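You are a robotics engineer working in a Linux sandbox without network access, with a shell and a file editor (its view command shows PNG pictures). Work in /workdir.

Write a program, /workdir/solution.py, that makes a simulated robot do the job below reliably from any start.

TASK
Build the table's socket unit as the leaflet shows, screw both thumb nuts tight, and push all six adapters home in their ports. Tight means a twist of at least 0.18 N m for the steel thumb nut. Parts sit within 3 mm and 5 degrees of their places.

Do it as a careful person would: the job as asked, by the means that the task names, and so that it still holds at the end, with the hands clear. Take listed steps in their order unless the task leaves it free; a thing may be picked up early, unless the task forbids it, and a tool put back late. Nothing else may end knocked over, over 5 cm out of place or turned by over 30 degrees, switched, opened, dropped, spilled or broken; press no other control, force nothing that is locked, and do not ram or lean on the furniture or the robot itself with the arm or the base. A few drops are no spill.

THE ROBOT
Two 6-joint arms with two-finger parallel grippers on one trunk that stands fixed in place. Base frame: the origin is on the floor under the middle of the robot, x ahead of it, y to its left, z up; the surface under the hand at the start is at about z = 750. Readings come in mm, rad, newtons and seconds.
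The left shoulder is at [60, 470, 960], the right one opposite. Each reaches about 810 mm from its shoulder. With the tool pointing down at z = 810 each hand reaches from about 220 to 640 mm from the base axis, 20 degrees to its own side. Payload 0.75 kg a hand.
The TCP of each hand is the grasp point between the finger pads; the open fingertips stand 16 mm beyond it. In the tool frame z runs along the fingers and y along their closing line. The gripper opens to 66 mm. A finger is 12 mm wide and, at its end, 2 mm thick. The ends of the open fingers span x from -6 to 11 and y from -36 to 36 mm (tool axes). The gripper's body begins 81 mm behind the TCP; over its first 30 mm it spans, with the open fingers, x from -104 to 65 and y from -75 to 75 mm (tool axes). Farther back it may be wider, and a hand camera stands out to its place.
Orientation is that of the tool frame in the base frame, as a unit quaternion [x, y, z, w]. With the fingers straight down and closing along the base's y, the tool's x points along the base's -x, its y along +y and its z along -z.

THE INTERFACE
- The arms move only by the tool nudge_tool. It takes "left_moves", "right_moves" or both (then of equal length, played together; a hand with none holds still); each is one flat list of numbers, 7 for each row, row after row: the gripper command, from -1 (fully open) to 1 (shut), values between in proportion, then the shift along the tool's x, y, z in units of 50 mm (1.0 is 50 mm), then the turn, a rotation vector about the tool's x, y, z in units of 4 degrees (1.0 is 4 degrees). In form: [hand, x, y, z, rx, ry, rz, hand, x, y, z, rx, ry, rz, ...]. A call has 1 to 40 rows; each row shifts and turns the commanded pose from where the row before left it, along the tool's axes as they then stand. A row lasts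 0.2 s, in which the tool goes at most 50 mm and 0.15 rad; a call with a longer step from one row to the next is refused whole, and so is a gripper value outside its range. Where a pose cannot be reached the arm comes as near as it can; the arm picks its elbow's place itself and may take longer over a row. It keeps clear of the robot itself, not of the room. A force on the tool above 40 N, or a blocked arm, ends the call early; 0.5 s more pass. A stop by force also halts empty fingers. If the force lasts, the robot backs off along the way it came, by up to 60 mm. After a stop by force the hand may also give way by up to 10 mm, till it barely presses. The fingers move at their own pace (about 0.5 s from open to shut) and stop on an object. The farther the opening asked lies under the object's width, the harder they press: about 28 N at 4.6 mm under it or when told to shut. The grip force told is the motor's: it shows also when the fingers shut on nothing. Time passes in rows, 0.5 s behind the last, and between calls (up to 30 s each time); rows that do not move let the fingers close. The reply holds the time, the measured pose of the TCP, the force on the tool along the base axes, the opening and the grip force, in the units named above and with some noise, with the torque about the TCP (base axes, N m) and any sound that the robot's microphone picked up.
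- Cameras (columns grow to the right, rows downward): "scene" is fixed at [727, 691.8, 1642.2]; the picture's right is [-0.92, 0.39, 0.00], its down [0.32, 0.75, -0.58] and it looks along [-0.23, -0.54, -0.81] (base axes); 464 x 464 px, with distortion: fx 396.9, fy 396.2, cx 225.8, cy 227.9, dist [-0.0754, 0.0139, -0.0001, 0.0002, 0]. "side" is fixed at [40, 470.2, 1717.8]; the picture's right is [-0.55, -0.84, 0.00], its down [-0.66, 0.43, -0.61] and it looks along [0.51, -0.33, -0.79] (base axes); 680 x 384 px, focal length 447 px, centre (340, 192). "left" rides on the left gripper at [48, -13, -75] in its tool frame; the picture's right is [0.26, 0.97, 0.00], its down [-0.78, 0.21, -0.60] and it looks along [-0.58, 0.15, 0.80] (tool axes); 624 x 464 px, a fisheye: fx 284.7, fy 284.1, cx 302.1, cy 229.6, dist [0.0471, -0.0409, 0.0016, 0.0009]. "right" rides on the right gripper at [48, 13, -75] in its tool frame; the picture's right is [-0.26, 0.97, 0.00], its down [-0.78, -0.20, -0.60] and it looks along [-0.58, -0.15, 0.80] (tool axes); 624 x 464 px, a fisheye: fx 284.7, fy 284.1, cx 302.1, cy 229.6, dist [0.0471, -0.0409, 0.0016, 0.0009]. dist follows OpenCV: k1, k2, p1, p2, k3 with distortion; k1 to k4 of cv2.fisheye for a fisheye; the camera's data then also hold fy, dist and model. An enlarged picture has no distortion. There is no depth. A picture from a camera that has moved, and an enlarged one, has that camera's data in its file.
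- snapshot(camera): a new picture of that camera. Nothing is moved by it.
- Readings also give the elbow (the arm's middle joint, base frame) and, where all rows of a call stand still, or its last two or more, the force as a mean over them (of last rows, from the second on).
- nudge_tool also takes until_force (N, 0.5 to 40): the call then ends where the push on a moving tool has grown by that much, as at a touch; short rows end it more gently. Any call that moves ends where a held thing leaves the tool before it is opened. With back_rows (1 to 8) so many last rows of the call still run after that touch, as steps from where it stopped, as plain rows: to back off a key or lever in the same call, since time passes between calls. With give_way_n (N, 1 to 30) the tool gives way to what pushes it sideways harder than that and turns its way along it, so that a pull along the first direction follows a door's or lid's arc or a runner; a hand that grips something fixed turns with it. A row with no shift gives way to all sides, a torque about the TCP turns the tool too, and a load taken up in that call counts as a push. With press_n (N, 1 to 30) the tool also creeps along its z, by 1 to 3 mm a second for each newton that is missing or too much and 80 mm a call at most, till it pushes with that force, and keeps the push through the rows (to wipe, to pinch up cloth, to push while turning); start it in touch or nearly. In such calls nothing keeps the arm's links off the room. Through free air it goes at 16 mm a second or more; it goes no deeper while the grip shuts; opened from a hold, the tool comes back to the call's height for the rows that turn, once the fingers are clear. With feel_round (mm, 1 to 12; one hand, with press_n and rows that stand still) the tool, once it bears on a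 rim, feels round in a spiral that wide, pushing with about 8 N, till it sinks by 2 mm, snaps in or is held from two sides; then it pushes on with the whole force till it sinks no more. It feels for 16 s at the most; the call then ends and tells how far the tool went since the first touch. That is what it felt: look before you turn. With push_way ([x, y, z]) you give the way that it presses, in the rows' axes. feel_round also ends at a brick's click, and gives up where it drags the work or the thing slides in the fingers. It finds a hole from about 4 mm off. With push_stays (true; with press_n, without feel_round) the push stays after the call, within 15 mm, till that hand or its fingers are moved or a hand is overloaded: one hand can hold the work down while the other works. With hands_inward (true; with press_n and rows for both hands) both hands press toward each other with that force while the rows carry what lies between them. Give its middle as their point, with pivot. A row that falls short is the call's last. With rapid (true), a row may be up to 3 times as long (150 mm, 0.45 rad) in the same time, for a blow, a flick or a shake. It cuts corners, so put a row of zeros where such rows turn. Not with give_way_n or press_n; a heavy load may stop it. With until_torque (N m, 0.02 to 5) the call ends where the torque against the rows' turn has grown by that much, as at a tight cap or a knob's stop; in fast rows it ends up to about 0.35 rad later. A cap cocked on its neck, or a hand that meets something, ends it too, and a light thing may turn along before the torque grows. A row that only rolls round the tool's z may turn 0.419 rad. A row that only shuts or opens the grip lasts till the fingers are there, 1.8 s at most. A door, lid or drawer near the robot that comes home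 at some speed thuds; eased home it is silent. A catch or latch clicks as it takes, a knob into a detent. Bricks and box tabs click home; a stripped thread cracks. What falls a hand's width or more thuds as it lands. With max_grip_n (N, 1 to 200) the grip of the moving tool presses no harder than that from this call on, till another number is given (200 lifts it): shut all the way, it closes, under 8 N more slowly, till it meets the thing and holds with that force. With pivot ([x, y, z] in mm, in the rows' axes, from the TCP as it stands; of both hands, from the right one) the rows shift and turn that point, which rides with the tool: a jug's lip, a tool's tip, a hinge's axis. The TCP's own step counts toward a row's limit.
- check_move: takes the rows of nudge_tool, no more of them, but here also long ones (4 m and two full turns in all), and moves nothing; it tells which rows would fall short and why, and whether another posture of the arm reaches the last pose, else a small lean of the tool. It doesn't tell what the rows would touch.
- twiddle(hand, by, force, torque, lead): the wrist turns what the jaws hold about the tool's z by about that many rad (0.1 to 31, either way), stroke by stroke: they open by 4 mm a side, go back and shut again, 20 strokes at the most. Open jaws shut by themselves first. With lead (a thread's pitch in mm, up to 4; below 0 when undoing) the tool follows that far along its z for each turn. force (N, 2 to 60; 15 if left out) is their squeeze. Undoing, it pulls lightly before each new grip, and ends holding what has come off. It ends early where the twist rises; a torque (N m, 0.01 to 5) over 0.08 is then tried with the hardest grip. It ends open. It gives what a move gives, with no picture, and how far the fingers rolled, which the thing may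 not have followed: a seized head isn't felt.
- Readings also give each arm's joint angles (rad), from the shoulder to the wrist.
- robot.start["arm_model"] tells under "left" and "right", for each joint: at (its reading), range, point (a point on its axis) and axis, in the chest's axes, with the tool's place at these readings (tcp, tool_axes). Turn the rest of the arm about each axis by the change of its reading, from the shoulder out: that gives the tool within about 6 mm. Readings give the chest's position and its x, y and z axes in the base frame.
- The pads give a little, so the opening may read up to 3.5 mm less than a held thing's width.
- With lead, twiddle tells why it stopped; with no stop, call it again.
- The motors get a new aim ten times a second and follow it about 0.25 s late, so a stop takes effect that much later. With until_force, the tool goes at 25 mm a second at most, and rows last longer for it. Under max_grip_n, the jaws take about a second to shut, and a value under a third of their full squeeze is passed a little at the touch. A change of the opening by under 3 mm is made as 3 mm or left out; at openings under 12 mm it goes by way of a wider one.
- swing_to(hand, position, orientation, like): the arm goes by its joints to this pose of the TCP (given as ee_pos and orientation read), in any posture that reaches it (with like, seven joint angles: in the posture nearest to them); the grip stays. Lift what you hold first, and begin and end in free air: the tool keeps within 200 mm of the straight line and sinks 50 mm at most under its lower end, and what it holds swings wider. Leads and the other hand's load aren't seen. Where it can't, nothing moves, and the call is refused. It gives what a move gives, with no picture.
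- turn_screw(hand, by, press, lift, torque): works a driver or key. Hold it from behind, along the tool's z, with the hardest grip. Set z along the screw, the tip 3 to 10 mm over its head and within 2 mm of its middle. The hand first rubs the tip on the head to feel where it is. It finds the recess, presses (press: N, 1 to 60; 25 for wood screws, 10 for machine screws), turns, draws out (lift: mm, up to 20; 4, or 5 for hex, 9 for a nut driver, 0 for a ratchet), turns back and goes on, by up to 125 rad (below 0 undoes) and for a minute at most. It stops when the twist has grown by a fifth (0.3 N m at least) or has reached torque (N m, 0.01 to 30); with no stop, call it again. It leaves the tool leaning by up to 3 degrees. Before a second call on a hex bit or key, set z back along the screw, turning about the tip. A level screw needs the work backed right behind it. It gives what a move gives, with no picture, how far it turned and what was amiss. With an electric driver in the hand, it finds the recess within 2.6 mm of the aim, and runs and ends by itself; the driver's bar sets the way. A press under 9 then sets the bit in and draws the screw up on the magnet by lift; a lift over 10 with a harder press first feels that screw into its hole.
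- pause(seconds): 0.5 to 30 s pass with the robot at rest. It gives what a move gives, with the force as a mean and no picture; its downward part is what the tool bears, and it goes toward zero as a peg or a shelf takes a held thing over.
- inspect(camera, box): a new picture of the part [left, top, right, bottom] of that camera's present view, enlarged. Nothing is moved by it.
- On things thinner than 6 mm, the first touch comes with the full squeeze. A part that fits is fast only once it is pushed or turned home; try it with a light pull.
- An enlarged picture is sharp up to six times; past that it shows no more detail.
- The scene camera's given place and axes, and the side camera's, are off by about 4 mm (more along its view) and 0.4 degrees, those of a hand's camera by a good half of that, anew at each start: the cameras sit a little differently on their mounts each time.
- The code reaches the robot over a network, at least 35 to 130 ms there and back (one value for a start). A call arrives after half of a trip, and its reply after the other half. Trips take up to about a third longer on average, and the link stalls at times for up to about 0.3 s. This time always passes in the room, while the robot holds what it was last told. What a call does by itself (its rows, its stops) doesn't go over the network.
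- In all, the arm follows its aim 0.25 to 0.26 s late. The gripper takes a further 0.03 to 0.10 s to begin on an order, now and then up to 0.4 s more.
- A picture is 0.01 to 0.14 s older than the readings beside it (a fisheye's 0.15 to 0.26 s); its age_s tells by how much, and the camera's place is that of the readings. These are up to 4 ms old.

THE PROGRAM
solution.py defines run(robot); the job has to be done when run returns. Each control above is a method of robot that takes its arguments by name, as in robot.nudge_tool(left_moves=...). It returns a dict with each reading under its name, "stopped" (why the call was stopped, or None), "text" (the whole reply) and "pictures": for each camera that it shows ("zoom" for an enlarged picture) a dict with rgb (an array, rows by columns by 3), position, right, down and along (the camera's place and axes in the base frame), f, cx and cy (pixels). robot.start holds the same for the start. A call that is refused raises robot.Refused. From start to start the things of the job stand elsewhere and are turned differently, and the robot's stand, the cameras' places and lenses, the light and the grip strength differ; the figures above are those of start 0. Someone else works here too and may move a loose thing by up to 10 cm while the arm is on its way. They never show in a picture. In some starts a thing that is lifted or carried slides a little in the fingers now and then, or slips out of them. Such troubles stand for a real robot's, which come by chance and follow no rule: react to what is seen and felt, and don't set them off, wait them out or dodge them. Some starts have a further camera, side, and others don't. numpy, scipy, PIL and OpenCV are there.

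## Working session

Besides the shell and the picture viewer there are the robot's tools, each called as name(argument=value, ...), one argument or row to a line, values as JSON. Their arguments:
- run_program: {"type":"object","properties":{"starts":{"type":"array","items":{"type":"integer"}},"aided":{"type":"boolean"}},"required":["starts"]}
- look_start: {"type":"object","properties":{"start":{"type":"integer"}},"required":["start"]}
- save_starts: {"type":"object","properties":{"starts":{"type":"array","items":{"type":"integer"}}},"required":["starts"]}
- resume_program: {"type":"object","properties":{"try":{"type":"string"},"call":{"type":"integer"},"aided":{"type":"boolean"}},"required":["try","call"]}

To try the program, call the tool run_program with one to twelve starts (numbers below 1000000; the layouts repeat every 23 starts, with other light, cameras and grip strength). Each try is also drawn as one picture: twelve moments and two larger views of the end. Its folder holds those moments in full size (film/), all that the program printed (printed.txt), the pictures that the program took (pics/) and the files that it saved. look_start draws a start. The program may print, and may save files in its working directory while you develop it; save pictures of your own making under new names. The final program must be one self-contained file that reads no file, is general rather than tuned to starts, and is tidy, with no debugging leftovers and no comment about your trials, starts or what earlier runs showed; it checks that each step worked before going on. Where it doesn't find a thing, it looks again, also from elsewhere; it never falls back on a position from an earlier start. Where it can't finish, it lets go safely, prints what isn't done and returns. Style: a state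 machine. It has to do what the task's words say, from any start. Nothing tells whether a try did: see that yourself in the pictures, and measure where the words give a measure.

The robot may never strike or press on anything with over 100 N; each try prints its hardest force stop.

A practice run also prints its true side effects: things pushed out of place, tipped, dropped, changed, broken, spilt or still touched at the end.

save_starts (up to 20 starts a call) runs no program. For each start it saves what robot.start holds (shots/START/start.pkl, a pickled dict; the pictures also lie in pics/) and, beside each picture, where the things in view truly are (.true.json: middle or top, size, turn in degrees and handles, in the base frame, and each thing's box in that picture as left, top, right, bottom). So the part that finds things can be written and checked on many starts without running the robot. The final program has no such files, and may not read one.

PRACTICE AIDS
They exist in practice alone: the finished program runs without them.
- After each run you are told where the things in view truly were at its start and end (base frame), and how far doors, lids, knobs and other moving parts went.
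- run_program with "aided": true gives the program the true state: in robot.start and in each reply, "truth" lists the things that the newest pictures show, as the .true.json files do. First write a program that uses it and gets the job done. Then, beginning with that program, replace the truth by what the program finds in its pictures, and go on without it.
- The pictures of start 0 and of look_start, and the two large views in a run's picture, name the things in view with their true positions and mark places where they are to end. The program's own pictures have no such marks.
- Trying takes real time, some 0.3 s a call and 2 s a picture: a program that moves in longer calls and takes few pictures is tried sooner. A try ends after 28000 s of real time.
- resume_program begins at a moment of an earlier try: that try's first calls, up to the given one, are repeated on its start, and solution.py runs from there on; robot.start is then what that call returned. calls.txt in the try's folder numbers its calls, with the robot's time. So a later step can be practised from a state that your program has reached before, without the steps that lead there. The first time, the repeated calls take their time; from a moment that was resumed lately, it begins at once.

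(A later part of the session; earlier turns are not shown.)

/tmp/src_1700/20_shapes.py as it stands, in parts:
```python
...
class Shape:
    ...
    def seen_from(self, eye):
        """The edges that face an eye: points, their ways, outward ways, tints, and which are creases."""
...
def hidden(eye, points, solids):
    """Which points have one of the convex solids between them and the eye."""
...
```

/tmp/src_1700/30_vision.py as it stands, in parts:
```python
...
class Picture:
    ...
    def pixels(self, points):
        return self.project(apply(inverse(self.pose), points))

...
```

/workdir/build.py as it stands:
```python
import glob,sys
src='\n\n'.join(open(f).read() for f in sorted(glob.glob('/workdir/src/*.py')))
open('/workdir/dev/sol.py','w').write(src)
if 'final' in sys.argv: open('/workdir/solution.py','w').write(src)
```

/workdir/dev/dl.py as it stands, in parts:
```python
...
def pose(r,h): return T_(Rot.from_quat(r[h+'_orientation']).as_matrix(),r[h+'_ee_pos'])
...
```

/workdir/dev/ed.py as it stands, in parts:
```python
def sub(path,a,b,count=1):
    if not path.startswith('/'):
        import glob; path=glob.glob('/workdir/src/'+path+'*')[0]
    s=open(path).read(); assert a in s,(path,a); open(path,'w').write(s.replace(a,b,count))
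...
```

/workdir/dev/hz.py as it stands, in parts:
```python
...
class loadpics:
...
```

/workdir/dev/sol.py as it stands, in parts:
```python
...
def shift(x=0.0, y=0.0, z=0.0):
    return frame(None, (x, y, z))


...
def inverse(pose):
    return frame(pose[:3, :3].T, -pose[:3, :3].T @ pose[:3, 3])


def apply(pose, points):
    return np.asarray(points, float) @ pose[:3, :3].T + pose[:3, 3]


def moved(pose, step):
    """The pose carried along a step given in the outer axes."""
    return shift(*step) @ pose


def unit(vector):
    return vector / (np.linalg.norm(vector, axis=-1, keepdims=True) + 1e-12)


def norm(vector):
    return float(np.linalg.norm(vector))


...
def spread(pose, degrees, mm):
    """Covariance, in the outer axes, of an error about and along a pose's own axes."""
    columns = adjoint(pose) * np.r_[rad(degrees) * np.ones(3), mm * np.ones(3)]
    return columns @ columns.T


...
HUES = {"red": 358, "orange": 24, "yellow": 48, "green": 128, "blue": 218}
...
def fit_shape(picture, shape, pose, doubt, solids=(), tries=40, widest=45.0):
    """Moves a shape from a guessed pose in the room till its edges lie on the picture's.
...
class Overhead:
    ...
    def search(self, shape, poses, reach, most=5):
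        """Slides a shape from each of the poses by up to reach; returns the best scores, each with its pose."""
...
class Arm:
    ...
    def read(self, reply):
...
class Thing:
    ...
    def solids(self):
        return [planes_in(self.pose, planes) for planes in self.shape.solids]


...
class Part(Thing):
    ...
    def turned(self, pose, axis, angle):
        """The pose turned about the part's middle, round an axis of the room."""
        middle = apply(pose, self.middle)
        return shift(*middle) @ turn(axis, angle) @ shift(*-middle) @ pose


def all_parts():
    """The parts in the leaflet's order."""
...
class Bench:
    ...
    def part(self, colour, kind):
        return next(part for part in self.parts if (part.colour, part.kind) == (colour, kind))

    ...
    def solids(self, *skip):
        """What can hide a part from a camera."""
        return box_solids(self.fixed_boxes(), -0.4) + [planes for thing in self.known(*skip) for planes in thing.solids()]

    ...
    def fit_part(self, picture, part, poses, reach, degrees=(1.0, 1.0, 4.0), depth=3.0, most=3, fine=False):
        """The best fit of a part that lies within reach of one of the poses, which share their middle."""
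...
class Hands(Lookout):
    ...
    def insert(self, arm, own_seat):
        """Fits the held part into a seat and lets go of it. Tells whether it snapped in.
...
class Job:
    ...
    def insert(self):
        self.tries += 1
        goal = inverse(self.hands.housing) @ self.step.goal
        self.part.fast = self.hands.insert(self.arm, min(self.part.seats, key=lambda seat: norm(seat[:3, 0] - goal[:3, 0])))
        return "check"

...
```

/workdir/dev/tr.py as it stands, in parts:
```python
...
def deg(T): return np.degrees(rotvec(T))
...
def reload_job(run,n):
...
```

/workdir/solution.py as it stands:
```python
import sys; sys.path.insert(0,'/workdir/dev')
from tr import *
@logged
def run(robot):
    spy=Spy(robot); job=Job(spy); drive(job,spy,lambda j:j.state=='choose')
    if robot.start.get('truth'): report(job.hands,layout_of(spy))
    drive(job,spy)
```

```bash
cd /workdir/dev && ls ../runs/041_start140/ck | tr '\n' ' '; cat > /tmp/t.py <<'E'
import sys; sys.path.insert(0,'/workdir/dev')
from tr import *
for run,ck,col,i in (('041_start140',843,'green',203),('041_start140',808,'blue',193)):
    L=loadpics(run); job=reload_job(run,ck); b=job.hands; part=b.part(col,'plug'); P=L[i]
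    print(col,part.pose[:3,3].round(1),'tray',[t.pose[:3,3].round(1) for t in b.trays],'eye',P.pose[:3,3].round(), 'f',P.f)
    mid=part.centre; ray=unit(mid-P.pose[:3,3])
    for d in (-6,-3,0,3,6,9,12,15):
        g=moved(part.pose,d*ray)
        doubt=spread(shift(*mid),(1,1,4),1.5); 
        f=fit_shape(P,part.shape,g,doubt,b.solids(part)); print(d,round(f.support,2),f.count,(f.pose[:3,3]-part.pose[:3,3]).round(1),deg(f.pose@inverse(part.pose)).round(1))
E
python3 /tmp/t.py; cat ../src/35_search.py | sed -n 1,99p; grep -n "def plug_shape" -A28 ../src/20_shapes.py
```

```text
0100.pkl 0110.pkl 0132.pkl 0141.pkl 0163.pkl 0172.pkl 0194.pkl 0203.pkl 0225.pkl 0234.pkl 0255.pkl 0272.pkl 0281.pkl 0302.pkl 0311.pkl 0332.pkl 0349.pkl 0358.pkl 0381.pkl 0391.pkl 0412.pkl 0561.pkl 0578.pkl 0588.pkl 0610.pkl 0707.pkl 0726.pkl 0736.pkl 0759.pkl 0776.pkl 0785.pkl 0808.pkl 0818.pkl 0843.pkl 0852.pkl 0902.pkl 0909.pkl 0916.pkl 0926.pkl 0931.pkl 0936.pkl 0941.pkl 0946.pkl 0953.pkl 0963.pkl 0968.pkl 0973.pkl 0978.pkl 0983.pkl 0990.pkl 1000.pkl 1005.pkl 1010.pkl 1015.pkl 1017.pkl green [ 539.3 -256.   773.4] tray [array([420.9, 443.7, 750. ]), array([ 482. , -167.4,  750. ])] eye [ 532. -389.  859.] f 794.8
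-6 0.7 100 [-0.6 -1.4  0.3] [ 0.5 -0.1 -2. ]
-3 0.72 99 [-0.6 -1.   0.2] [ 0.3 -0.1 -1.9]
0 0.73 99 [-0.6 -0.5 -0. ] [ 0.3 -0.  -1.7]
3 0.68 96 [-0.4  2.6 -0.7] [ 0.9 -0.1 -0.6]
6 0.83 87 [ 0.2  5.4 -2.4] [ 0.1  0.  -3.5]
9 0.83 85 [ 0.4  7.8 -3.2] [ 0.4  0.1 -2.7]
12 0.77 84 [ 0.6 11.2 -4.8] [-0.  -0.  -1.4]
15 0.77 82 [ 0.8 13.9 -5.9] [ 0.1 -0.  -0.5]
blue [ 481.7 -167.2  772.4] tray [array([420.9, 443.7, 750. ]), array([ 482. , -167.4,  750. ])] eye [ 473. -308.  835.] f 873.7
-6 0.75 81 [-1.8 -1.8  1.8] [ 0.1 -0.1  0.1]
-3 0.75 76 [-1.8 -1.3  1.7] [0.1 0.  0.3]
0 0.75 76 [-1.7 -0.5  1.6] [-0.1  0.1  0.6]
3 0.7 75 [-1.7  1.4  1.2] [0.7 0.1 1.2]
6 0.84 73 [-1.   5.5  0.6] [ 1.  -0.  -1.9]
9 0.81 72 [-0.8  8.6 -0.4] [ 0.5  0.1 -0.8]
12 0.8 68 [-0.7 11.7 -0.9] [0.9 0.  0.2]
15 0.79 66 [-0.4 15.  -2.9] [-0.7 -0.4  0.6]
# ---------------------------------------------------------------- searching a picture for a shape

UNSEEN = 0.3


class Overhead:
    """A square of one level of the room, as a picture shows it, redrawn from straight above."""

    def __init__(self, picture, centre, half, step, solids=()):
        self.picture, self.centre, self.step = picture, np.asarray(centre, float), step
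        self.half = int(np.ceil(half / step))
        xs = np.arange(-self.half, self.half + 1) * step
        self.points = self.centre + np.stack(np.broadcast_arrays(xs[None], xs[:, None], 0.0), -1)
        blur = 0.4 * step * picture.f / norm(self.centre - picture.pose[:3, 3])
        source = cv2.GaussianBlur(picture.rgb, (0, 0), blur) if blur > 0.7 else picture.rgb
        self.rgb = cv2.remap(source, picture.pixels(self.points).astype(np.float32), None, cv2.INTER_LINEAR,
                             borderMode=cv2.BORDER_REPLICATE)
        self.seen = self.shown(solids)
        self._edges, self._responses = None, {}

    def shown(self, solids):
        """Which cells the picture shows, with none of the solids before them."""
        coarse, nearest = self.points[1::3, 1::3], np.arange(len(self.points)) // 3
        seen = self.picture.shows(coarse.reshape(-1, 3), solids).reshape(coarse.shape[:2])
        return seen.take(nearest, 0, mode="clip").take(nearest, 1, mode="clip")

    def cells(self, points):
        """Columns and rows at which points of the room appear."""
        eye = self.picture.pose[:3, 3]
        flat = eye + (points - eye) * (self.centre[2] - eye[2]) / (points[..., 2:] - eye[2])
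        return (flat - self.centre)[..., :2] / self.step + self.half

    @staticmethod
    def _beside(image, way):
        carry = np.float32([[1, 0, -way[0]], [0, 1, -way[1]]])
        return cv2.warpAffine(image, carry, image.shape[1::-1], borderMode=cv2.BORDER_REPLICATE)

    def edges(self):
        """For each of the ways, how much each cell looks like an edge across it."""
        if self._edges is None:
            dx, dy = (cv2.Sobel(self.rgb, cv2.CV_32F, *order, ksize=3) / 4 for order in ((1, 0), (0, 1)))
            xx, xy, yy = (dx * dx).sum(2), (dx * dy).sum(2), (dy * dy).sum(2)
            contrast = (xx + yy) / (0.035 + 0.06 * self.rgb.mean(2)) ** 2
            across = [(c * c * xx + 2 * c * s * xy + s * s * yy) / (xx + yy + 1e-9) for c, s in WAYS[:8]]
            self._edges = [(contrast / (1 + contrast) * share ** 4).astype(np.float32) for share in across]
        return self._edges * 2

    def response(self, tint, crease):
        """Like edges, for the edges of a thing of this tint."""
        if (tint, crease) not in self._responses:
            like = likeness(*hue_and_depth(self.rgb), tint) if tint in HUES else self.rgb.mean(2)
            maps = []
            for way, edge in zip(WAYS, self.edges()):
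                inner, outer = self._beside(like, -1.5 * way), self._beside(like, 1.5 * way)
                if tint in HUES:
                    edge = edge * inner * (0.7 * outer if crease else 1 - 0.65 * outer)
                elif tint != "any" and not crease:
                    edge = edge * np.where((outer > inner) == (tint == "dark"), 1, 0.1)
                edge = edge.astype(np.float32)
                edge = np.maximum(edge, 0.8 * cv2.dilate(edge, np.ones((3, 3), np.uint8)))
                maps.append(np.where(self.seen, edge, np.float32(UNSEEN)))
            self._responses[tint, crease] = np.array(maps)
        return self._responses[tint, crease]

    def search(self, shape, poses, reach, most=5):
        """Slides a shape from each of the poses by up to reach; returns the best scores, each with its pose."""
        eye, span = self.picture.pose[:3, 3], int(reach / self.step)
        found = []
        for pose in poses:
            own_eye = apply(inverse(pose), eye)
            rows = shape.seen_from(own_eye)
            every = max(1, len(rows[0]) // 130)
            points, along, out, tints, creases = (row[::every] for row in rows)
            spots = apply(pose, points)
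            cells = self.cells(spots)
            way, outward = (self.cells(spots + 0.1 * v @ pose[:3, :3].T) - cells for v in (along, out))
            normals = way[:, ::-1] * (1, -1)
            normals *= np.where((normals * outward).sum(1) < 0, -1, 1)[:, None]
            ways = (normals @ WAYS.T).argmax(1)
            cols, lines = np.round(cells).astype(int).T - span
            keep = (np.minimum(cols, lines) >= 0) & (np.maximum(cols, lines) <= 2 * (self.half - span))
            keep &= ~hidden(own_eye, points, shape.own_solids)
            if keep.sum() < 12:
                continue
            scores = np.zeros((2 * span + 1,) * 2, np.float32)
            for tint, crease in set(zip(tints[keep], creases[keep])):
                these = keep & (tints == tint) & (creases == crease)
                windows = sliding_window_view(self.response(TINTS[tint], crease), scores.shape, (1, 2))
                scores += windows[ways[these], lines[these], cols[these]].sum(0)
            line, col = np.unravel_index(scores.argmax(), scores.shape)
            scale = (spots[:, 2].mean() - eye[2]) / (self.centre[2] - eye[2])
            step = np.array([col - span, line - span, 0]) * self.step * scale
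            found.append((float(scores.max() / keep.sum()), moved(pose, step)))
        best = []
        for score, pose in sorted(found, key=lambda entry: -entry[0]):
            if len(best) < most and all(norm(rotvec(inverse(pose) @ other)) > rad(13)
                                        or norm(pose[:3, 3] - other[:3, 3]) > 6 * self.step for _, other in best):
                best.append((score, pose))
        return best
188:def plug_shape(colour):
189-    shape, (width, depth, height, tip) = Shape(1.3), PLUGS[colour]
190-    shape.block((-width / 2, -depth / 2, 0), (width / 2, depth / 2, height), tint_of(colour), 3.0)
191-    shape.band(width + 0.3, depth + 0.3, 0.74 * height - 0.85, 0.74 * height + 0.85, 3.0, tint_of(colour))
192-    if colour in CHARGERS:
193-        for side in (-1, 1):
194-            shape.rod(side * PIN_X, 0, 2.5 - tip, -1, 1.9)
195-    return shape.done()
196-
197-
198-# A thumb nut's axes: origin in the middle of its hub's underside, z up through the head.
199-NUT_RADIUS, NUT_HEIGHT, HUB_RADIUS, HUB_HEIGHT, BORE = 13.0, 16.0, 7.8, 4.5, 3.35
200-
201-
202-def nut_shape():
203-    shape = Shape(1.2)
204-    shape.rod(0, 0, HUB_HEIGHT + 1.5, NUT_HEIGHT - 1.5, NUT_RADIUS - 0.2)
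205-    shape.rod(0, 0, 0.5, HUB_HEIGHT - 0.5, HUB_RADIUS)
206-    shape.ring(0, 0, NUT_HEIGHT, BORE, "dark", 32)
207-    shape.ring(0, 0, NUT_HEIGHT, NUT_RADIUS - 0.85, count=44, flat=False)
208-    shape.ring(0, 0, HUB_HEIGHT + 0.4, NUT_RADIUS - 0.5, count=28, face=-Z, flat=False)
209-    shape.ring(0, 0, 0, HUB_RADIUS, count=20, face=-Z, flat=False)
210-    shape.boxes.append((np.array([-12.0, -12.0, 0.0]), np.array([12.0, 12.0, NUT_HEIGHT])))
211-    return shape.done()
212-
213-
214-# The hood's axes: like the housing's, with the origin at the level of its lower edges.
215-HOOD_X, HOOD_Y, HOOD_TOP, HOOD_ROOF, HOOD_RIM = 156.6, 29.5, 20.7, 4.5, 9.0
216-
```

```bash
cd /workdir/dev && cat > /tmp/t.py <<'E'
import sys; sys.path.insert(0,'/workdir/dev')
from tr import *
ims=[]
for run,ck,col,i in (('041_start140',843,'green',203),('041_start140',808,'blue',193)):
    L=loadpics(run); job=reload_job(run,ck); b=job.hands; part=b.part(col,'plug'); P=L[i]
    mid=part.centre; ray=unit(mid-P.pose[:3,3])
    for d in (0,6):
        g=moved(part.pose,d*ray)
        f=fit_shape(P,part.shape,g,spread(shift(*mid),(1,1,4),1.5),b.solids(part))
        eye=apply(inverse(f.pose),P.pose[:3,3]); pts=part.shape.seen_from(eye)[0]; pts=pts[~hidden(eye,pts,part.shape.own_solids)]
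        px=P.pixels(apply(f.pose,pts)); c=px.mean(0).round().astype(int); s=2.6
        im=np.clip(P.rgb*P.table_colour*1.4,0,255).astype(np.uint8)[c[1]-175:c[1]+175,c[0]-65:c[0]+65]; im=cv2.resize(im,None,fx=s,fy=s,interpolation=cv2.INTER_CUBIC)
        for p in px: cv2.circle(im,tuple(((p-c+(65,175)+.5)*s).astype(int).tolist()),1,(255,0,255),-1)
        ims.append(im)
cv2.imwrite('/workdir/v/m.png',np.hstack(ims)[...,::-1])
E
python3 /tmp/t.py; sed -n 1,125p ../src/20_shapes.py; sed -n 200,215p ../src/30_vision.py
```

```text
# ---------------------------------------------------------------- shapes of the things

HUES = {"red": 358, "orange": 24, "yellow": 48, "green": 128, "blue": 218}
TINTS = ["any", "dark", "light", *HUES]
WAYS = np.array([(np.cos(angle), np.sin(angle)) for angle in np.arange(16) * np.pi / 8])


class Shape:
    """A thing as the cameras see it: points along its edges, and the solids that hide them."""

    def __init__(self, spacing):
        self.spacing = spacing
        self.solids = []
        self.boxes = []
        self._rows, self._corners = [], []

    def _add(self, point, along, face_a, face_b, radius, flat, tint):
        self._rows.append(np.r_[point, unit(along), face_a, face_b, radius, flat, TINTS.index(tint)])

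    def edge(self, a, b, face_a, face_b, tint="any", radius=0.0, flat=False, trim=0.0):
        """An edge between two faces. A flat one is the border of a mark: face_b points out of it."""
        a, b = np.array(a, float), np.array(b, float)
        a, b = a + trim * unit(b - a), b - trim * unit(b - a)
        count = max(2, round(norm(b - a) / self.spacing))
        for k in range(count):
            self._add(a + (b - a) * (k + 0.5) / count, b - a, face_a, face_b, radius, flat, tint)

    def mark(self, x, y, half_x, half_y, z, tint="any", trim=0.3):
        """A rectangle on a face that looks up."""
        for side in (-1, 1):
            self.edge((x - half_x, y + side * half_y, z), (x + half_x, y + side * half_y, z),
                      Z, side * Y, tint, flat=True, trim=trim)
            self.edge((x + side * half_x, y - half_y, z), (x + side * half_x, y + half_y, z),
                      Z, side * X, tint, flat=True, trim=trim)

    def ring(self, x, y, z, radius, tint="any", count=12, face=Z, flat=True):
        for angle in np.arange(count) * 2 * np.pi / count:
            out = np.array([np.cos(angle), np.sin(angle), 0])
            self._add(np.array([x, y, z]) + radius * out, np.cross(Z, out), face, out, 0, flat, tint)

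    def rod(self, x, y, z0, z1, radius, tint="any", solid=True):
        """The two outlines of an upright cylinder."""
        for side in (-1, 1):
            self.edge((x, y, z0), (x, y, z1), 0 * Z, 0 * Z, tint, radius=side * radius)
        if solid:
            self.solid((x - 0.7 * radius, y - 0.7 * radius, z0), (x + 0.7 * radius, y + 0.7 * radius, z1))

    def band(self, width, depth, z0, z1, radius, tint):
        """A stripe round an upright box of that tint."""
        x, y = width / 2, depth / 2
        for (z, out), side in itertools.product(((z0, Z), (z1, -Z)), (-1, 1)):
            self.edge((radius - x, side * y, z), (x - radius, side * y, z), side * Y, out, tint, flat=True)
            self.edge((side * x, radius - y, z), (side * x, y - radius, z), side * X, out, tint, flat=True)

    def solid(self, low, high):
        self.solids.append(box_planes(np.add(low, 0.05), np.subtract(high, 0.05)))

    def block(self, low, high, tint="any", radius=0.0, foot=True):
        """A box whose edges are rounded by radius."""
        limits = np.array([np.add(low, radius), np.subtract(high, radius)], float)
        for along in range(3):
            first, second = (along + 1) % 3, (along + 2) % 3
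            for i, j in itertools.product((0, 1), repeat=2):
                face_a, face_b = np.eye(3)[first] * (2 * i - 1), np.eye(3)[second] * (2 * j - 1)
                if foot or min(face_a[2], face_b[2]) >= 0:
                    ends = limits.copy()
                    ends[:, first], ends[:, second] = limits[i, first], limits[j, second]
                    self.edge(ends[0], ends[1], face_a, face_b, tint, radius, trim=0.5)
        for signs in itertools.product((-1, 1), (-1, 1), (-1, 1) if foot else (1,)):
            if radius > 2:
                middle = np.where(np.array(signs) < 0, *limits)
                self._corners.append(np.r_[middle, signs, radius, TINTS.index(tint)])
        self.solid(np.add(low, 0.45 * radius), np.subtract(high, 0.45 * radius))
        self.boxes.append((np.array(low, float), np.array(high, float)))

    def done(self, own_solids=None):
        """own_solids are those that hide its own edges, if it has windows."""
        self.own_solids = self.solids if own_solids is None else own_solids
        rows = np.array(self._rows)
        self.points, self.along = rows[:, 0:3], rows[:, 3:6]
        self.face_a, self.face_b = rows[:, 6:9], rows[:, 9:12]
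        self.radius, self.flat, self.tint = rows[:, 12], rows[:, 13] > 0, rows[:, 14].astype(int)
        self.corners = np.reshape(self._corners, (-1, 8))
        return self

    def _round_corners(self, eye):
        view = unit(eye - self.corners[:, :3])[:, None]
        first = unit(np.cross(view, (0.3, 0.5, 0.8)))
        out = WAYS[:, :1] * first + WAYS[:, 1:] * np.cross(view, first)
        corner, way = np.nonzero((out * self.corners[:, None, 3:6] > 0).all(2))
        out, rows = out[corner, way], self.corners[corner]
        return (rows[:, :3] + rows[:, 6:7] * out, np.cross(view[corner, 0], out), out, rows[:, 7].astype(int),
                np.zeros(len(rows), bool))

    def seen_from(self, eye):
        """The edges that face an eye: points, their ways, outward ways, tints, and which are creases."""
        view = unit(eye - self.points)
        a, b = (self.face_a * view).sum(1), (self.face_b * view).sum(1)
        rod = ~self.face_a.any(1)
        crease = (a > 0) & (b > 0) & ~self.flat
        keep = np.where(self.flat, a > 0.12, np.maximum(a, b) > 0.03) | rod
        keep &= ~(crease & (self.radius > 1.0))
        out = np.cross(self.along, view)
        keep &= np.arange(len(keep)) * 0.618 % 1 < 1.15 * np.linalg.norm(out, axis=1)
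        out = unit(out)
        lean = np.where(self.flat[:, None], self.face_b, self.face_a + self.face_b)
        out *= np.where(rod, np.sign(self.radius), np.sign((out * lean).sum(1)))[:, None]
        offset = np.where(crease[:, None], unit(lean), out)
        points = self.points + offset * np.abs(self.radius)[:, None]
        rows = points[keep], self.along[keep], out[keep], self.tint[keep], crease[keep]
        return tuple(map(np.concatenate, zip(rows, self._round_corners(eye)))) if len(self.corners) else rows


def hidden(eye, points, solids):
    """Which points have one of the convex solids between them and the eye."""
    out = np.zeros(len(points), bool)
    for planes in solids:
        at_point = points @ planes[:, :3].T + planes[:, 3]
        slope = (planes[:, :3] @ eye + planes[:, 3]) - at_point
        crossing = -at_point / np.where(np.abs(slope) < 1e-9, 1e-9, slope)
        enter = np.where(slope < 0, crossing, 0).max(1)
        leave = np.where(slope < 0, 1, crossing).min(1)
        out |= np.maximum(enter, 0) < np.minimum(leave, 1)
    return out

    while True:
        for _ in range(4):
            miss = offsets[None] - (steps @ rows.T)[:, :, None]
            near = strengths[None] * np.exp(-0.5 * np.minimum((miss / blur) ** 2, 30))
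            total = near.sum(2)
            weights = total / (total + 0.15)
            mean_miss = (near * miss).sum(2) / (total + 1e-9)
            variance = max(EDGE_NOISE, 1.5 * blur) ** 2
            normal = (weights @ products).reshape(-1, 6, 6) / variance + np.eye(6)
            pull = (weights * mean_miss) @ rows / variance - (z + steps)
            steps = steps + np.linalg.solve(normal, pull[:, :, None])[:, :, 0]
        scores = np.log1p(np.minimum(total, 1) / 0.3).sum(1) - 1.0 * ((z + steps) ** 2).sum(1)
        order = np.argsort(-scores)
        if blur <= last:
            return steps[order[0]], np.minimum(weights[order[0]] * 1.15, 1)
        steps = steps[order[:max(3, len(order) // 3)]]
```

View /workdir/v/m.png

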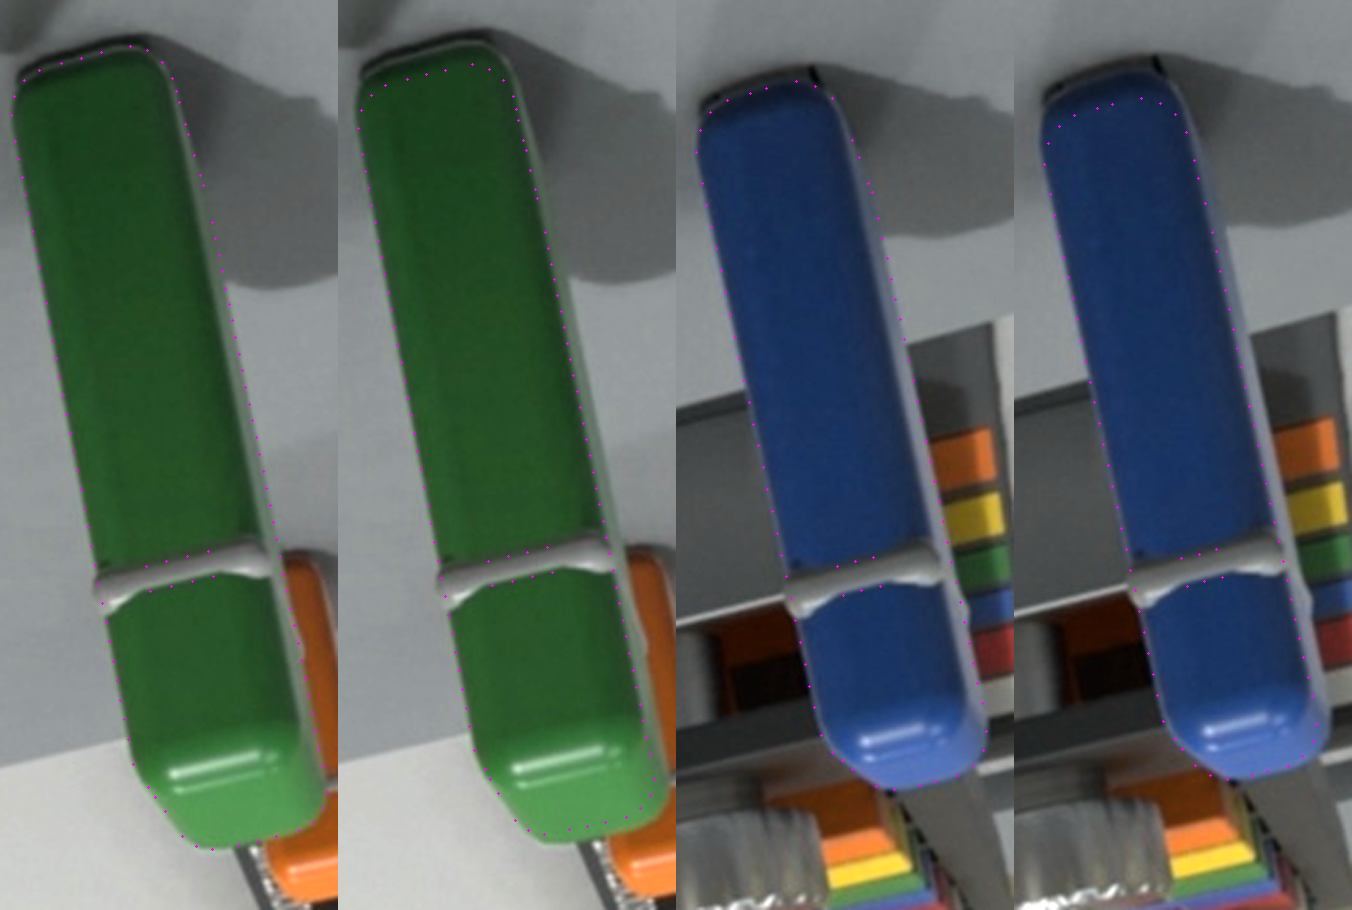

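```bash
cd /workdir/dev && cat ed.py && grep -n "def loadpics" -A14 hz.py && python3 - <<'E'
from ed import *
sub('20','''        crease = (a > 0) & (b > 0) & ~self.flat
        keep = np.where(self.flat, a > 0.12, np.maximum(a, b) > 0.03) | rod''','''        glancing = GLANCING * (self.radius > 2)
        crease = (a > glancing) & (b > glancing) & ~self.flat
        keep = np.where(self.flat, a > 0.12, np.maximum(a, b) > np.maximum(glancing, 0.03)) | rod''')
sub('20','''        """The edges that face an eye: points, their ways, outward ways, tints, and which are creases."""''','''        """The edges that face an eye: points, their ways, outward ways, tints, and which are creases.

        A glossy face that is seen at a glancing angle mirrors what is behind it, so it doesn't count as seen."""''')
sub('20','''TINTS = ["any", "dark", "light", *HUES]
''','''TINTS = ["any", "dark", "light", *HUES]
GLANCING = 0.13
''')
E
cd .. && python3 build.py && cd dev && cat > g1.py <<'E'
"support of plug fits against GLANCING"
from tr import *
import sol,glob,collections
parts={p.name:p for p in all_parts()}; R=collections.defaultdict(list); TH=(0,.08,.13,.18,.24)
for d in sorted(glob.glob('/workdir/runs/041*'))+sorted(glob.glob('/workdir/runs/038*'))[:0]:
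    run=d.split('/')[-1]; L=loadpics(run)
    for i in range(150,len(L)):
        P=L[i]
        for name,pose in getattr(P,'fits',[])[:1]:
            if 'plug' not in name or not any(k in P.tag for k in('take','insert','check')) or name not in P.tag: continue
            p=parts[name]; mid=apply(pose,p.middle); row=[]
            held=norm(mid-P.pose[:3,3])<112
            for th in TH:
                sol.GLANCING=th; f=fit_shape(P,p.shape,pose,spread(shift(*mid),(1,1,2),1.5),[]); dd=P.pose[:3,:3].T@(apply(f.pose,p.middle)-mid); row.append((f.support,dd[0],dd[2]))
            R[name,P.tag.split()[0],held].append(row)
for k in sorted(R):
    A=np.array(R[k]); print(k,len(A),'sup',A[:,:,0].mean(0).round(2),'dx',A[:,:,1].mean(0).round(1),'dz',A[:,:,2].mean(0).round(1))
E
grep -n "def keep" -A8 hz.py
```

```text
def sub(path,a,b,count=1):
    if not path.startswith('/'):
        import glob; path=glob.glob('/workdir/src/'+path+'*')[0]
    s=open(path).read(); assert a in s,(path,a); open(path,'w').write(s.replace(a,b,count))
def cut(path,a,b,new):
    "replace from marker a up to (not including) marker b; b=None: to the end"
    if not path.startswith('/'):
        import glob; path=glob.glob('/workdir/src/'+path+'*')[0]
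    s=open(path).read(); i=s.index(a); j=len(s) if b is None else s.index(b,i+1); open(path,'w').write(s[:i]+new+s[j:])
53:def keep(P,tag=''):
54-    "store a picture compactly"
55-    import copy; Q=copy.copy(P); Q.rgb=np.clip(P.rgb*P.table_colour,0,255).round().astype(np.uint8); Q.tag=tag; Q.__dict__.pop('hues',None); Q.arm=copy.copy(getattr(P,'arm',None)); Q.arm.camera=None; G.setdefault('pics',[]).append(Q)
56-class loadpics:
57-    def __init__(s,run):
58-        s.L=pickle.load(open(glob.glob(f'/workdir/runs/{run}*/pics.pkl')[0],'rb')); s.SH={p.name:p.shape for p in all_parts()}; s.SH['housing']=housing_shape()
59-    def __len__(s): return len(s.L)
60-    def __getitem__(s,i):
61-        import copy; Q=copy.copy(s.L[i])
```

```bash
cd /workdir/dev && python3 g1.py 2>&1 | tail -40
```

```text
Traceback (most recent call last):
  File "/workdir/dev/g1.py", line 10, in <module>
    if 'plug' not in name or not any(k in P.tag for k in('take','insert','check')) or name not in P.tag: continue
       ^^^^^^^^^^^^^^^^^^
TypeError: argument of type 'Shape' is not iterable
```

```bash
cd /workdir/dev && sed -i 's/for name,pose in getattr(P,.fits.,\[\])\[:1\]:/for name,pose in getattr(L.L[i],"fits",[])[:1]:/' g1.py && time python3 g1.py 2>&1 | tail -40
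```

```text
('blue plug', 'check', False) 21 sup [0.74 0.74 0.74 0.74 0.74] dx [-0. -0. -0. -0. -0.] dz [0. 0. 0. 0. 0.]
('blue plug', 'insert', True) 45 sup [0.66 0.66 0.66 0.66 0.66] dx [-0.2 -0.2 -0.2 -0.2 -0.2] dz [0.1 0.1 0.1 0.1 0.1]
('blue plug', 'take', False) 11 sup [0.86 0.86 0.86 0.86 0.86] dx [0. 0. 0. 0. 0.] dz [-0.2 -0.2 -0.2 -0.2 -0.2]
('blue plug', 'take', True) 12 sup [0.73 0.73 0.73 0.73 0.73] dx [-0.1 -0.1 -0.1 -0.1 -0.1] dz [-0. -0. -0. -0. -0.]
('green plug', 'check', False) 24 sup [0.62 0.62 0.62 0.62 0.62] dx [-0. -0. -0. -0. -0.] dz [-0. -0. -0. -0. -0.]
('green plug', 'insert', True) 47 sup [0.59 0.59 0.59 0.59 0.59] dx [-0.2 -0.2 -0.2 -0.2 -0.2] dz [0.1 0.1 0.1 0.1 0.1]
('green plug', 'take', False) 11 sup [0.81 0.81 0.81 0.81 0.81] dx [-0. -0. -0. -0. -0.] dz [-0.1 -0.1 -0.1 -0.1 -0.1]
('green plug', 'take', True) 11 sup [0.68 0.68 0.68 0.68 0.68] dx [-0. -0. -0. -0. -0.] dz [-0.1 -0.1 -0.1 -0.1 -0.1]
('orange plug', 'check', False) 20 sup [0.8 0.8 0.8 0.8 0.8] dx [-0. -0. -0. -0. -0.] dz [0. 0. 0. 0. 0.]
('orange plug', 'insert', True) 31 sup [0.78 0.78 0.78 0.78 0.78] dx [-0. -0. -0. -0. -0.] dz [0.1 0.1 0.1 0.1 0.1]
('orange plug', 'take', False) 10 sup [0.9 0.9 0.9 0.9 0.9] dx [-0. -0. -0. -0. -0.] dz [0. 0. 0. 0. 0.]
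('orange plug', 'take', True) 10 sup [0.81 0.81 0.81 0.81 0.81] dx [-0. -0. -0. -0. -0.] dz [0.1 0.1 0.1 0.1 0.1]
('red plug', 'check', False) 21 sup [0.83 0.83 0.83 0.83 0.83] dx [0. 0. 0. 0. 0.] dz [0.1 0.1 0.1 0.1 0.1]
('red plug', 'insert', True) 34 sup [0.83 0.83 0.83 0.83 0.83] dx [0.1 0.1 0.1 0.1 0.1] dz [-0. -0. -0. -0. -0.]
('red plug', 'take', False) 16 sup [0.89 0.89 0.89 0.89 0.89] dx [0. 0. 0. 0. 0.] dz [0. 0. 0. 0. 0.]
('red plug', 'take', True) 16 sup [0.83 0.83 0.83 0.83 0.83] dx [0. 0. 0. 0. 0.] dz [0. 0. 0. 0. 0.]
('white plug', 'check', False) 21 sup [0.9 0.9 0.9 0.9 0.9] dx [-0. -0. -0. -0. -0.] dz [-0. -0. -0. -0. -0.]
('white plug', 'insert', True) 33 sup [0.85 0.85 0.85 0.85 0.85] dx [-0. -0. -0. -0. -0.] dz [-0.1 -0.1 -0.1 -0.1 -0.1]
('white plug', 'take', False) 20 sup [0.89 0.89 0.89 0.89 0.89] dx [0. 0. 0. 0. 0.] dz [-0. -0. -0. -0. -0.]
('white plug', 'take', True) 20 sup [0.91 0.91 0.91 0.91 0.91] dx [-0. -0. -0. -0. -0.] dz [-0. -0. -0. -0. -0.]
('yellow plug', 'check', False) 20 sup [0.81 0.81 0.81 0.81 0.81] dx [-0.1 -0.1 -0.1 -0.1 -0.1] dz [-0.1 -0.1 -0.1 -0.1 -0.1]
('yellow plug', 'insert', True) 30 sup [0.85 0.85 0.85 0.85 0.85] dx [-0. -0. -0. -0. -0.] dz [0.1 0.1 0.1 0.1 0.1]
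('yellow plug', 'take', False) 10 sup [0.92 0.92 0.92 0.92 0.92] dx [0. 0. 0. 0. 0.] dz [-0.1 -0.1 -0.1 -0.1 -0.1]
('yellow plug', 'take', True) 10 sup [0.87 0.87 0.87 0.87 0.87] dx [-0. -0. -0. -0. -0.] dz [0. 0. 0. 0. 0.]
real	0m53.377s
user	0m51.153s
sys	0m0.752s
```

```bash
cd /workdir/dev && grep -n "GLANCING" sol.py; sed -i 's/sol.GLANCING=th/Shape.seen_from.__globals__["GLANCING"]=th/; s/import sol,glob/import glob/' g1.py && time python3 g1.py 2>&1 | tail -40 | sed 's/ plug//; s/-0\. /0 /g' | grep -v "red\|white"
```

```text
('blue', 'check', False) 21 sup [0.74 0.74 0.74 0.74 0.74] dx [0 0 0 0 -0.] dz [0. 0. 0. 0. 0.]
('blue', 'insert', True) 45 sup [0.66 0.66 0.66 0.66 0.66] dx [-0.2 -0.2 -0.2 -0.2 -0.2] dz [0.1 0.1 0.1 0.1 0.1]
('blue', 'take', False) 11 sup [0.86 0.86 0.86 0.86 0.86] dx [0. 0. 0. 0. 0.] dz [-0.2 -0.2 -0.2 -0.2 -0.2]
('blue', 'take', True) 12 sup [0.73 0.73 0.73 0.73 0.73] dx [-0.1 -0.1 -0.1 -0.1 -0.1] dz [0 0 0 0 -0.]
('green', 'check', False) 24 sup [0.62 0.62 0.62 0.62 0.62] dx [0 0 0 0 -0.] dz [0 0 0 0 -0.]
('green', 'insert', True) 47 sup [0.59 0.59 0.59 0.59 0.59] dx [-0.2 -0.2 -0.2 -0.2 -0.2] dz [0.1 0.1 0.1 0.1 0.1]
('green', 'take', False) 11 sup [0.81 0.81 0.81 0.81 0.81] dx [0 0 0 0 -0.] dz [-0.1 -0.1 -0.1 -0.1 -0.1]
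('green', 'take', True) 11 sup [0.68 0.68 0.68 0.68 0.68] dx [0 0 0 0 -0.] dz [-0.1 -0.1 -0.1 -0.1 -0.1]
('orange', 'check', False) 20 sup [0.8 0.8 0.8 0.8 0.8] dx [0 0 0 0 -0.] dz [0. 0. 0. 0. 0.]
('orange', 'insert', True) 31 sup [0.78 0.78 0.78 0.78 0.78] dx [0 0 0 0 -0.] dz [0.1 0.1 0.1 0.1 0.1]
('orange', 'take', False) 10 sup [0.9 0.9 0.9 0.9 0.9] dx [0 0 0 0 -0.] dz [0. 0. 0. 0. 0.]
('orange', 'take', True) 10 sup [0.81 0.81 0.81 0.81 0.81] dx [0 0 0 0 -0.] dz [0.1 0.1 0.1 0.1 0.1]
('yellow', 'check', False) 20 sup [0.81 0.81 0.81 0.81 0.81] dx [-0.1 -0.1 -0.1 -0.1 -0.1] dz [-0.1 -0.1 -0.1 -0.1 -0.1]
('yellow', 'insert', True) 30 sup [0.85 0.85 0.85 0.85 0.85] dx [0 0 0 0 -0.] dz [0.1 0.1 0.1 0.1 0.1]
('yellow', 'take', False) 10 sup [0.92 0.92 0.92 0.92 0.92] dx [0. 0. 0. 0. 0.] dz [-0.1 -0.1 -0.1 -0.1 -0.1]
('yellow', 'take', True) 10 sup [0.87 0.87 0.87 0.87 0.87] dx [0 0 0 0 -0.] dz [0. 0. 0. 0. 0.]
real	0m52.365s
user	0m50.989s
sys	0m0.526s
```

```bash
cd /workdir/dev && python3 - <<'E'
from ed import *
sub('20','''        crease = (a > 0) & (b > 0) & ~self.flat
        keep = np.where(self.flat, a > 0.12, np.maximum(a, b) > 0.03) | rod''','''        glancing = GLANCING * (self.radius > 2)
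        crease = (a > glancing) & (b > glancing) & ~self.flat
        keep = np.where(self.flat, a > 0.12, np.maximum(a, b) > np.maximum(glancing, 0.03)) | rod''')
sub('20','''        """The edges that face an eye: points, their ways, outward ways, tints, and which are creases."""''','''        """The edges that face an eye: points, their ways, outward ways, tints, and which are creases.

        A glossy face that is seen at a glancing angle mirrors what is behind it, so it doesn't count as seen."""''')
sub('20','''TINTS = ["any", "dark", "light", *HUES]
''','''TINTS = ["any", "dark", "light", *HUES]
GLANCING = 0.13
''')
E
cd .. && python3 build.py && cd dev && python3 g1.py 2>&1 | tail -40 | sed 's/ plug//; s/-0\. /0 /g; s/0\././g'
```

```text
('blue', 'check', False) 21 sup [.74 .76 .76 .76 .76] dx [0 0 0 0 -.] dz [.  .1 .2 .2 .2]
('blue', 'insert', True) 45 sup [.66 .66 .74 .73 .73] dx [-.2 0  -.1 -.1 -.1] dz [.1 .1 .2 .3 .3]
('blue', 'take', False) 11 sup [.86 .88 .88 .88 .88] dx [ .  . 0 0 -.] dz [-.2  .1  .4  .4  .4]
('blue', 'take', True) 12 sup [.73 .73 .83 .8  .8 ] dx [-.1 0  -.1 -.1 -.1] dz [0  0   .1  .1  .1]
('green', 'check', False) 24 sup [.62 .63 .64 .64 .64] dx [0   .   .   .1  .1] dz [0   .3  .7  .7  .7]
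('green', 'insert', True) 47 sup [.59 .61 .67 .67 .67] dx [-.2 -.1 -.1 -.1 -.1] dz [ .1 0   .2  .2  .2]
('green', 'take', False) 11 sup [.81 .86 .89 .89 .89] dx [0  -.1 0  0  0 ] dz [-.1  .5 -.2 -.2 -.2]
('green', 'take', True) 11 sup [.68 .7  .77 .77 .77] dx [0  . 0 0 -.] dz [-.1 -.1  .   .1  .1]
('orange', 'check', False) 20 sup [.8  .79 .77 .76 .77] dx [0 0 0 0 -.] dz [.  .1 .2 .2 .2]
('orange', 'insert', True) 31 sup [.78 .78 .77 .76 .76] dx [0 0 0 0 -.] dz [.1 .1 .  .  . ]
('orange', 'take', False) 10 sup [.9  .87 .87 .87 .87] dx [0 0 0 0 -.] dz [. . . . .]
('orange', 'take', True) 10 sup [.81 .81 .81 .81 .81] dx [0 0  .  .  .] dz [ .1  .1  .  0  0 ]
('red', 'check', False) 21 sup [.83 .83 .83 .82 .82] dx [. . . . .] dz [.1 .1 .1 .1 .1]
('red', 'insert', True) 34 sup [.83 .82 .81 .81 .81] dx [.1 .  .1 .1 .1] dz [0 0  .  .  .]
('red', 'take', False) 16 sup [.89 .9  .9  .9  .9 ] dx [. . . . .] dz [. . . . .]
('red', 'take', True) 16 sup [.83 .82 .85 .85 .85] dx [ . 0  .  .  .] dz [ .  -.4 -.5 -.5 -.5]
('white', 'check', False) 21 sup [.9  .9  .9  .9  .86] dx [0  .  .  .  .] dz [0  .  . 0  .]
('white', 'insert', True) 33 sup [.85 .86 .85 .86 .86] dx [0 0 0 0 -.] dz [-.1 -.1 -.1 -.1 -.1]
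('white', 'take', False) 20 sup [.89 .89 .89 .89 .88] dx [. . . . .] dz [0 0 0 0  .]
('white', 'take', True) 20 sup [.91 .9  .9  .9  .9 ] dx [0 0 0 0 -.] dz [0 0 0 0 -.]
('yellow', 'check', False) 20 sup [.81 .8  .79 .78 .78] dx [-.1 0  0  0  0 ] dz [-.1 -.1 -.1 -.2 -.2]
('yellow', 'insert', True) 30 sup [.85 .84 .84 .84 .84] dx [0  .  .  .  .] dz [ .1 -.2 -.2 -.2 -.2]
('yellow', 'take', False) 10 sup [.92 .9  .9  .9  .9 ] dx [. . . . .] dz [-.1 -.3 -.3 -.3 -.3]
('yellow', 'take', True) 10 sup [.87 .88 .87 .87 .87] dx [0  .  .  .  .] dz [ . 0 0 0 -.]
```

```bash
cd /workdir/dev && cat > g2.py <<'E'
"replay look_again's first fit for small plugs"
from tr import *
import glob,re
for d in sorted(glob.glob('/workdir/runs/041*'))+sorted(glob.glob('/workdir/runs/038*')):
    run=d.split('/')[-1]; lines=open(d+'/log.txt').read().split('\n'); L=None; out=[]
    for k,l in enumerate(lines):
        m=re.search(r'\[(\d+)\] TAKE (blue|green|yellow|orange) plug \w+ w\d+ (\d+[LH])',l)
        if not m or not os.path.exists(f'{d}/ck/{int(m[1]):04d}.pkl'): continue
        a=next((re.search(r'#(\d+) \w+ plug sup (\S+) n \d+ moved \[([^\]]*)\]',x) for x in lines[k+1:k+5] if 'moved' in x),None)
        if not a: continue
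        L=L or loadpics(run); job=reload_job(run,int(m[1])); b=job.hands; part=b.part(m[2],'plug'); P=L[int(a[1])]
        f=b.fit_part(P,part,[part.turned(part.pose,Z,rad(x)) for x in (0,-10,10)],14)
        old=np.array(a[3].split(),float); new=f.pose[:3,3]-part.pose[:3,3]
        out.append(f"{m[2][0]}{m[3]} {a[2][1:]}>{f.support:.2f} d{(new-old).round().astype(int)} yaw{deg(f.pose@inverse(part.pose))[2]:.0f}")
    print(run[-3:],' | '.join(out),flush=True)
E
python3 g2.py
```

```text
130 b15L .90>0.89 d[0 0 0] yaw-1 | g15L .85>0.89 d[ 0  0 -1] yaw-1 | y15L .95>0.90 d[0 0 1] yaw-1 | o15L .94>0.86 d[0 0 0] yaw-0
131 b30L .88>0.89 d[0 0 0] yaw-0 | g25L .94>0.90 d[ 0  1 -1] yaw-2 | y15L .95>0.87 d[0 0 0] yaw1 | o15L .97>0.92 d[0 0 0] yaw0
132 b25L .89>0.90 d[ 0  0 -1] yaw1 | g20L .80>0.90 d[ 0  1 -1] yaw-0 | y16L .96>0.88 d[0 0 0] yaw1 | o15L .95>0.84 d[0 0 0] yaw1
133 b25L .89>0.87 d[ 0  1 -1] yaw0 | g20L .79>0.89 d[ 0  1 -2] yaw-1 | y15L .95>0.91 d[0 0 0] yaw-1 | o15L .95>0.87 d[0 0 0] yaw-0
134 b30L .89>0.79 d[ 0  1 -1] yaw1 | g20L .78>0.91 d[ 0  1 -2] yaw-1 | y15L .91>0.88 d[0 0 1] yaw-0 | o15L .92>0.80 d[0 0 0] yaw1
135 b20L .92>0.92 d[0 0 0] yaw1 | g15L .90>0.90 d[ 0  0 -1] yaw-1 | y15L .95>0.92 d[0 0 0] yaw-1 | o15L .95>0.90 d[0 0 0] yaw-1
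136 b30L .83>0.89 d[ 0  1 -1] yaw1 | g25L .76>0.87 d[ 0  1 -1] yaw0 | y15L .96>0.90 d[0 0 0] yaw2 | o15L .97>0.88 d[0 0 0] yaw1
137 b25L .90>0.88 d[ 0  0 -1] yaw1 | g20L .72>0.89 d[ 0  0 -1] yaw1 | y15L .95>0.93 d[0 0 0] yaw0 | o15L .94>0.86 d[0 0 0] yaw-1
138 b40L .88>0.90 d[0 0 0] yaw0 | g30L .83>0.88 d[0 0 0] yaw-2 | y25L .94>0.91 d[0 0 0] yaw-0 | o20L .93>0.89 d[0 0 0] yaw-2
139 
140 b55L .81>0.90 d[-1 -4  1] yaw1 | g45L .78>0.91 d[ -1 -13   3] yaw-2
141 b30L .87>0.87 d[ 0  1 -1] yaw1 | g20L .86>0.91 d[ 0  1 -1] yaw-1 | y15L .96>0.90 d[0 0 0] yaw-0 | o15L .93>0.87 d[0 0 0] yaw-2
117 b55L .87>0.90 d[0 1 0] yaw1 | g45L .66>0.89 d[ 0  2 -1] yaw1 | y35L .95>0.89 d[ 0 -1  0] yaw-2 | o30L .89>0.86 d[0 0 0] yaw-0
118 b25L .88>0.86 d[ 0  1 -1] yaw0 | g20L .79>0.90 d[ 0  2 -1] yaw-1 | y15L .97>0.93 d[0 0 0] yaw-1 | o15L .94>0.86 d[0 0 0] yaw-1
119 b15L .87>0.91 d[0 0 0] yaw-0 | g15L .80>0.90 d[ 0  0 -1] yaw-1 | y15L .94>0.84 d[0 0 0] yaw1 | o15L .94>0.87 d[0 0 0] yaw-1
120 b30L .85>0.89 d[0 1 0] yaw-0 | g20L .79>0.91 d[ 0  0 -1] yaw-1 | y15L .95>0.92 d[0 0 1] yaw-1 | o15L .96>0.88 d[0 0 0] yaw-0
121 b25L .88>0.92 d[0 0 0] yaw-1 | g20L .77>0.89 d[ 0  1 -1] yaw1 | y15L .95>0.92 d[0 0 0] yaw-2 | o15L .93>0.91 d[0 0 0] yaw-1
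123 b25L .95>0.91 d[0 0 0] yaw0 | g20L .96>0.91 d[ 0  0 -1] yaw-0 | y15L .96>0.94 d[0 0 0] yaw-2 | o15L .96>0.93 d[0 0 0] yaw-0
124 b15L .87>0.87 d[ 0  0 -1] yaw0 | g14L .86>0.91 d[ 0  0 -1] yaw-1 | y10L .96>0.94 d[0 0 0] yaw0 | o10L .97>0.92 d[0 0 1] yaw1
125 
126 b30L .79>0.87 d[ 0  1 -1] yaw-0 | g20L .84>0.89 d[ 0  1 -1] yaw-1 | y15L .96>0.91 d[0 0 0] yaw-0 | o15L .92>0.85 d[0 0 1] yaw-1
127 b55L .73>0.79 d[1 1 0] yaw-9
128 b30L .86>0.84 d[ 0  2 -1] yaw0 | g25L .77>0.89 d[ 0  2 -2] yaw-1 | y15L .93>0.84 d[0 0 0] yaw1 | o15L .91>0.84 d[0 0 0] yaw1
129 b50L .95>0.96 d[0 0 0] yaw0 | b35H .12>0.10 d[ 1 -1  1] yaw-0 | b0H .91>0.90 d[0 0 0] yaw-0 | b25L .94>0.93 d[0 0 0] yaw0 | g56L .91>0.93 d[-1  0  0] yaw1 | g40H .92>0.90 d[0 1 1] yaw-0 | y50L .94>0.91 d[0 0 0] yaw1 | y30H .97>0.90 d[0 0 0] yaw-1 | o45L .95>0.91 d[0 0 0] yaw-0
```

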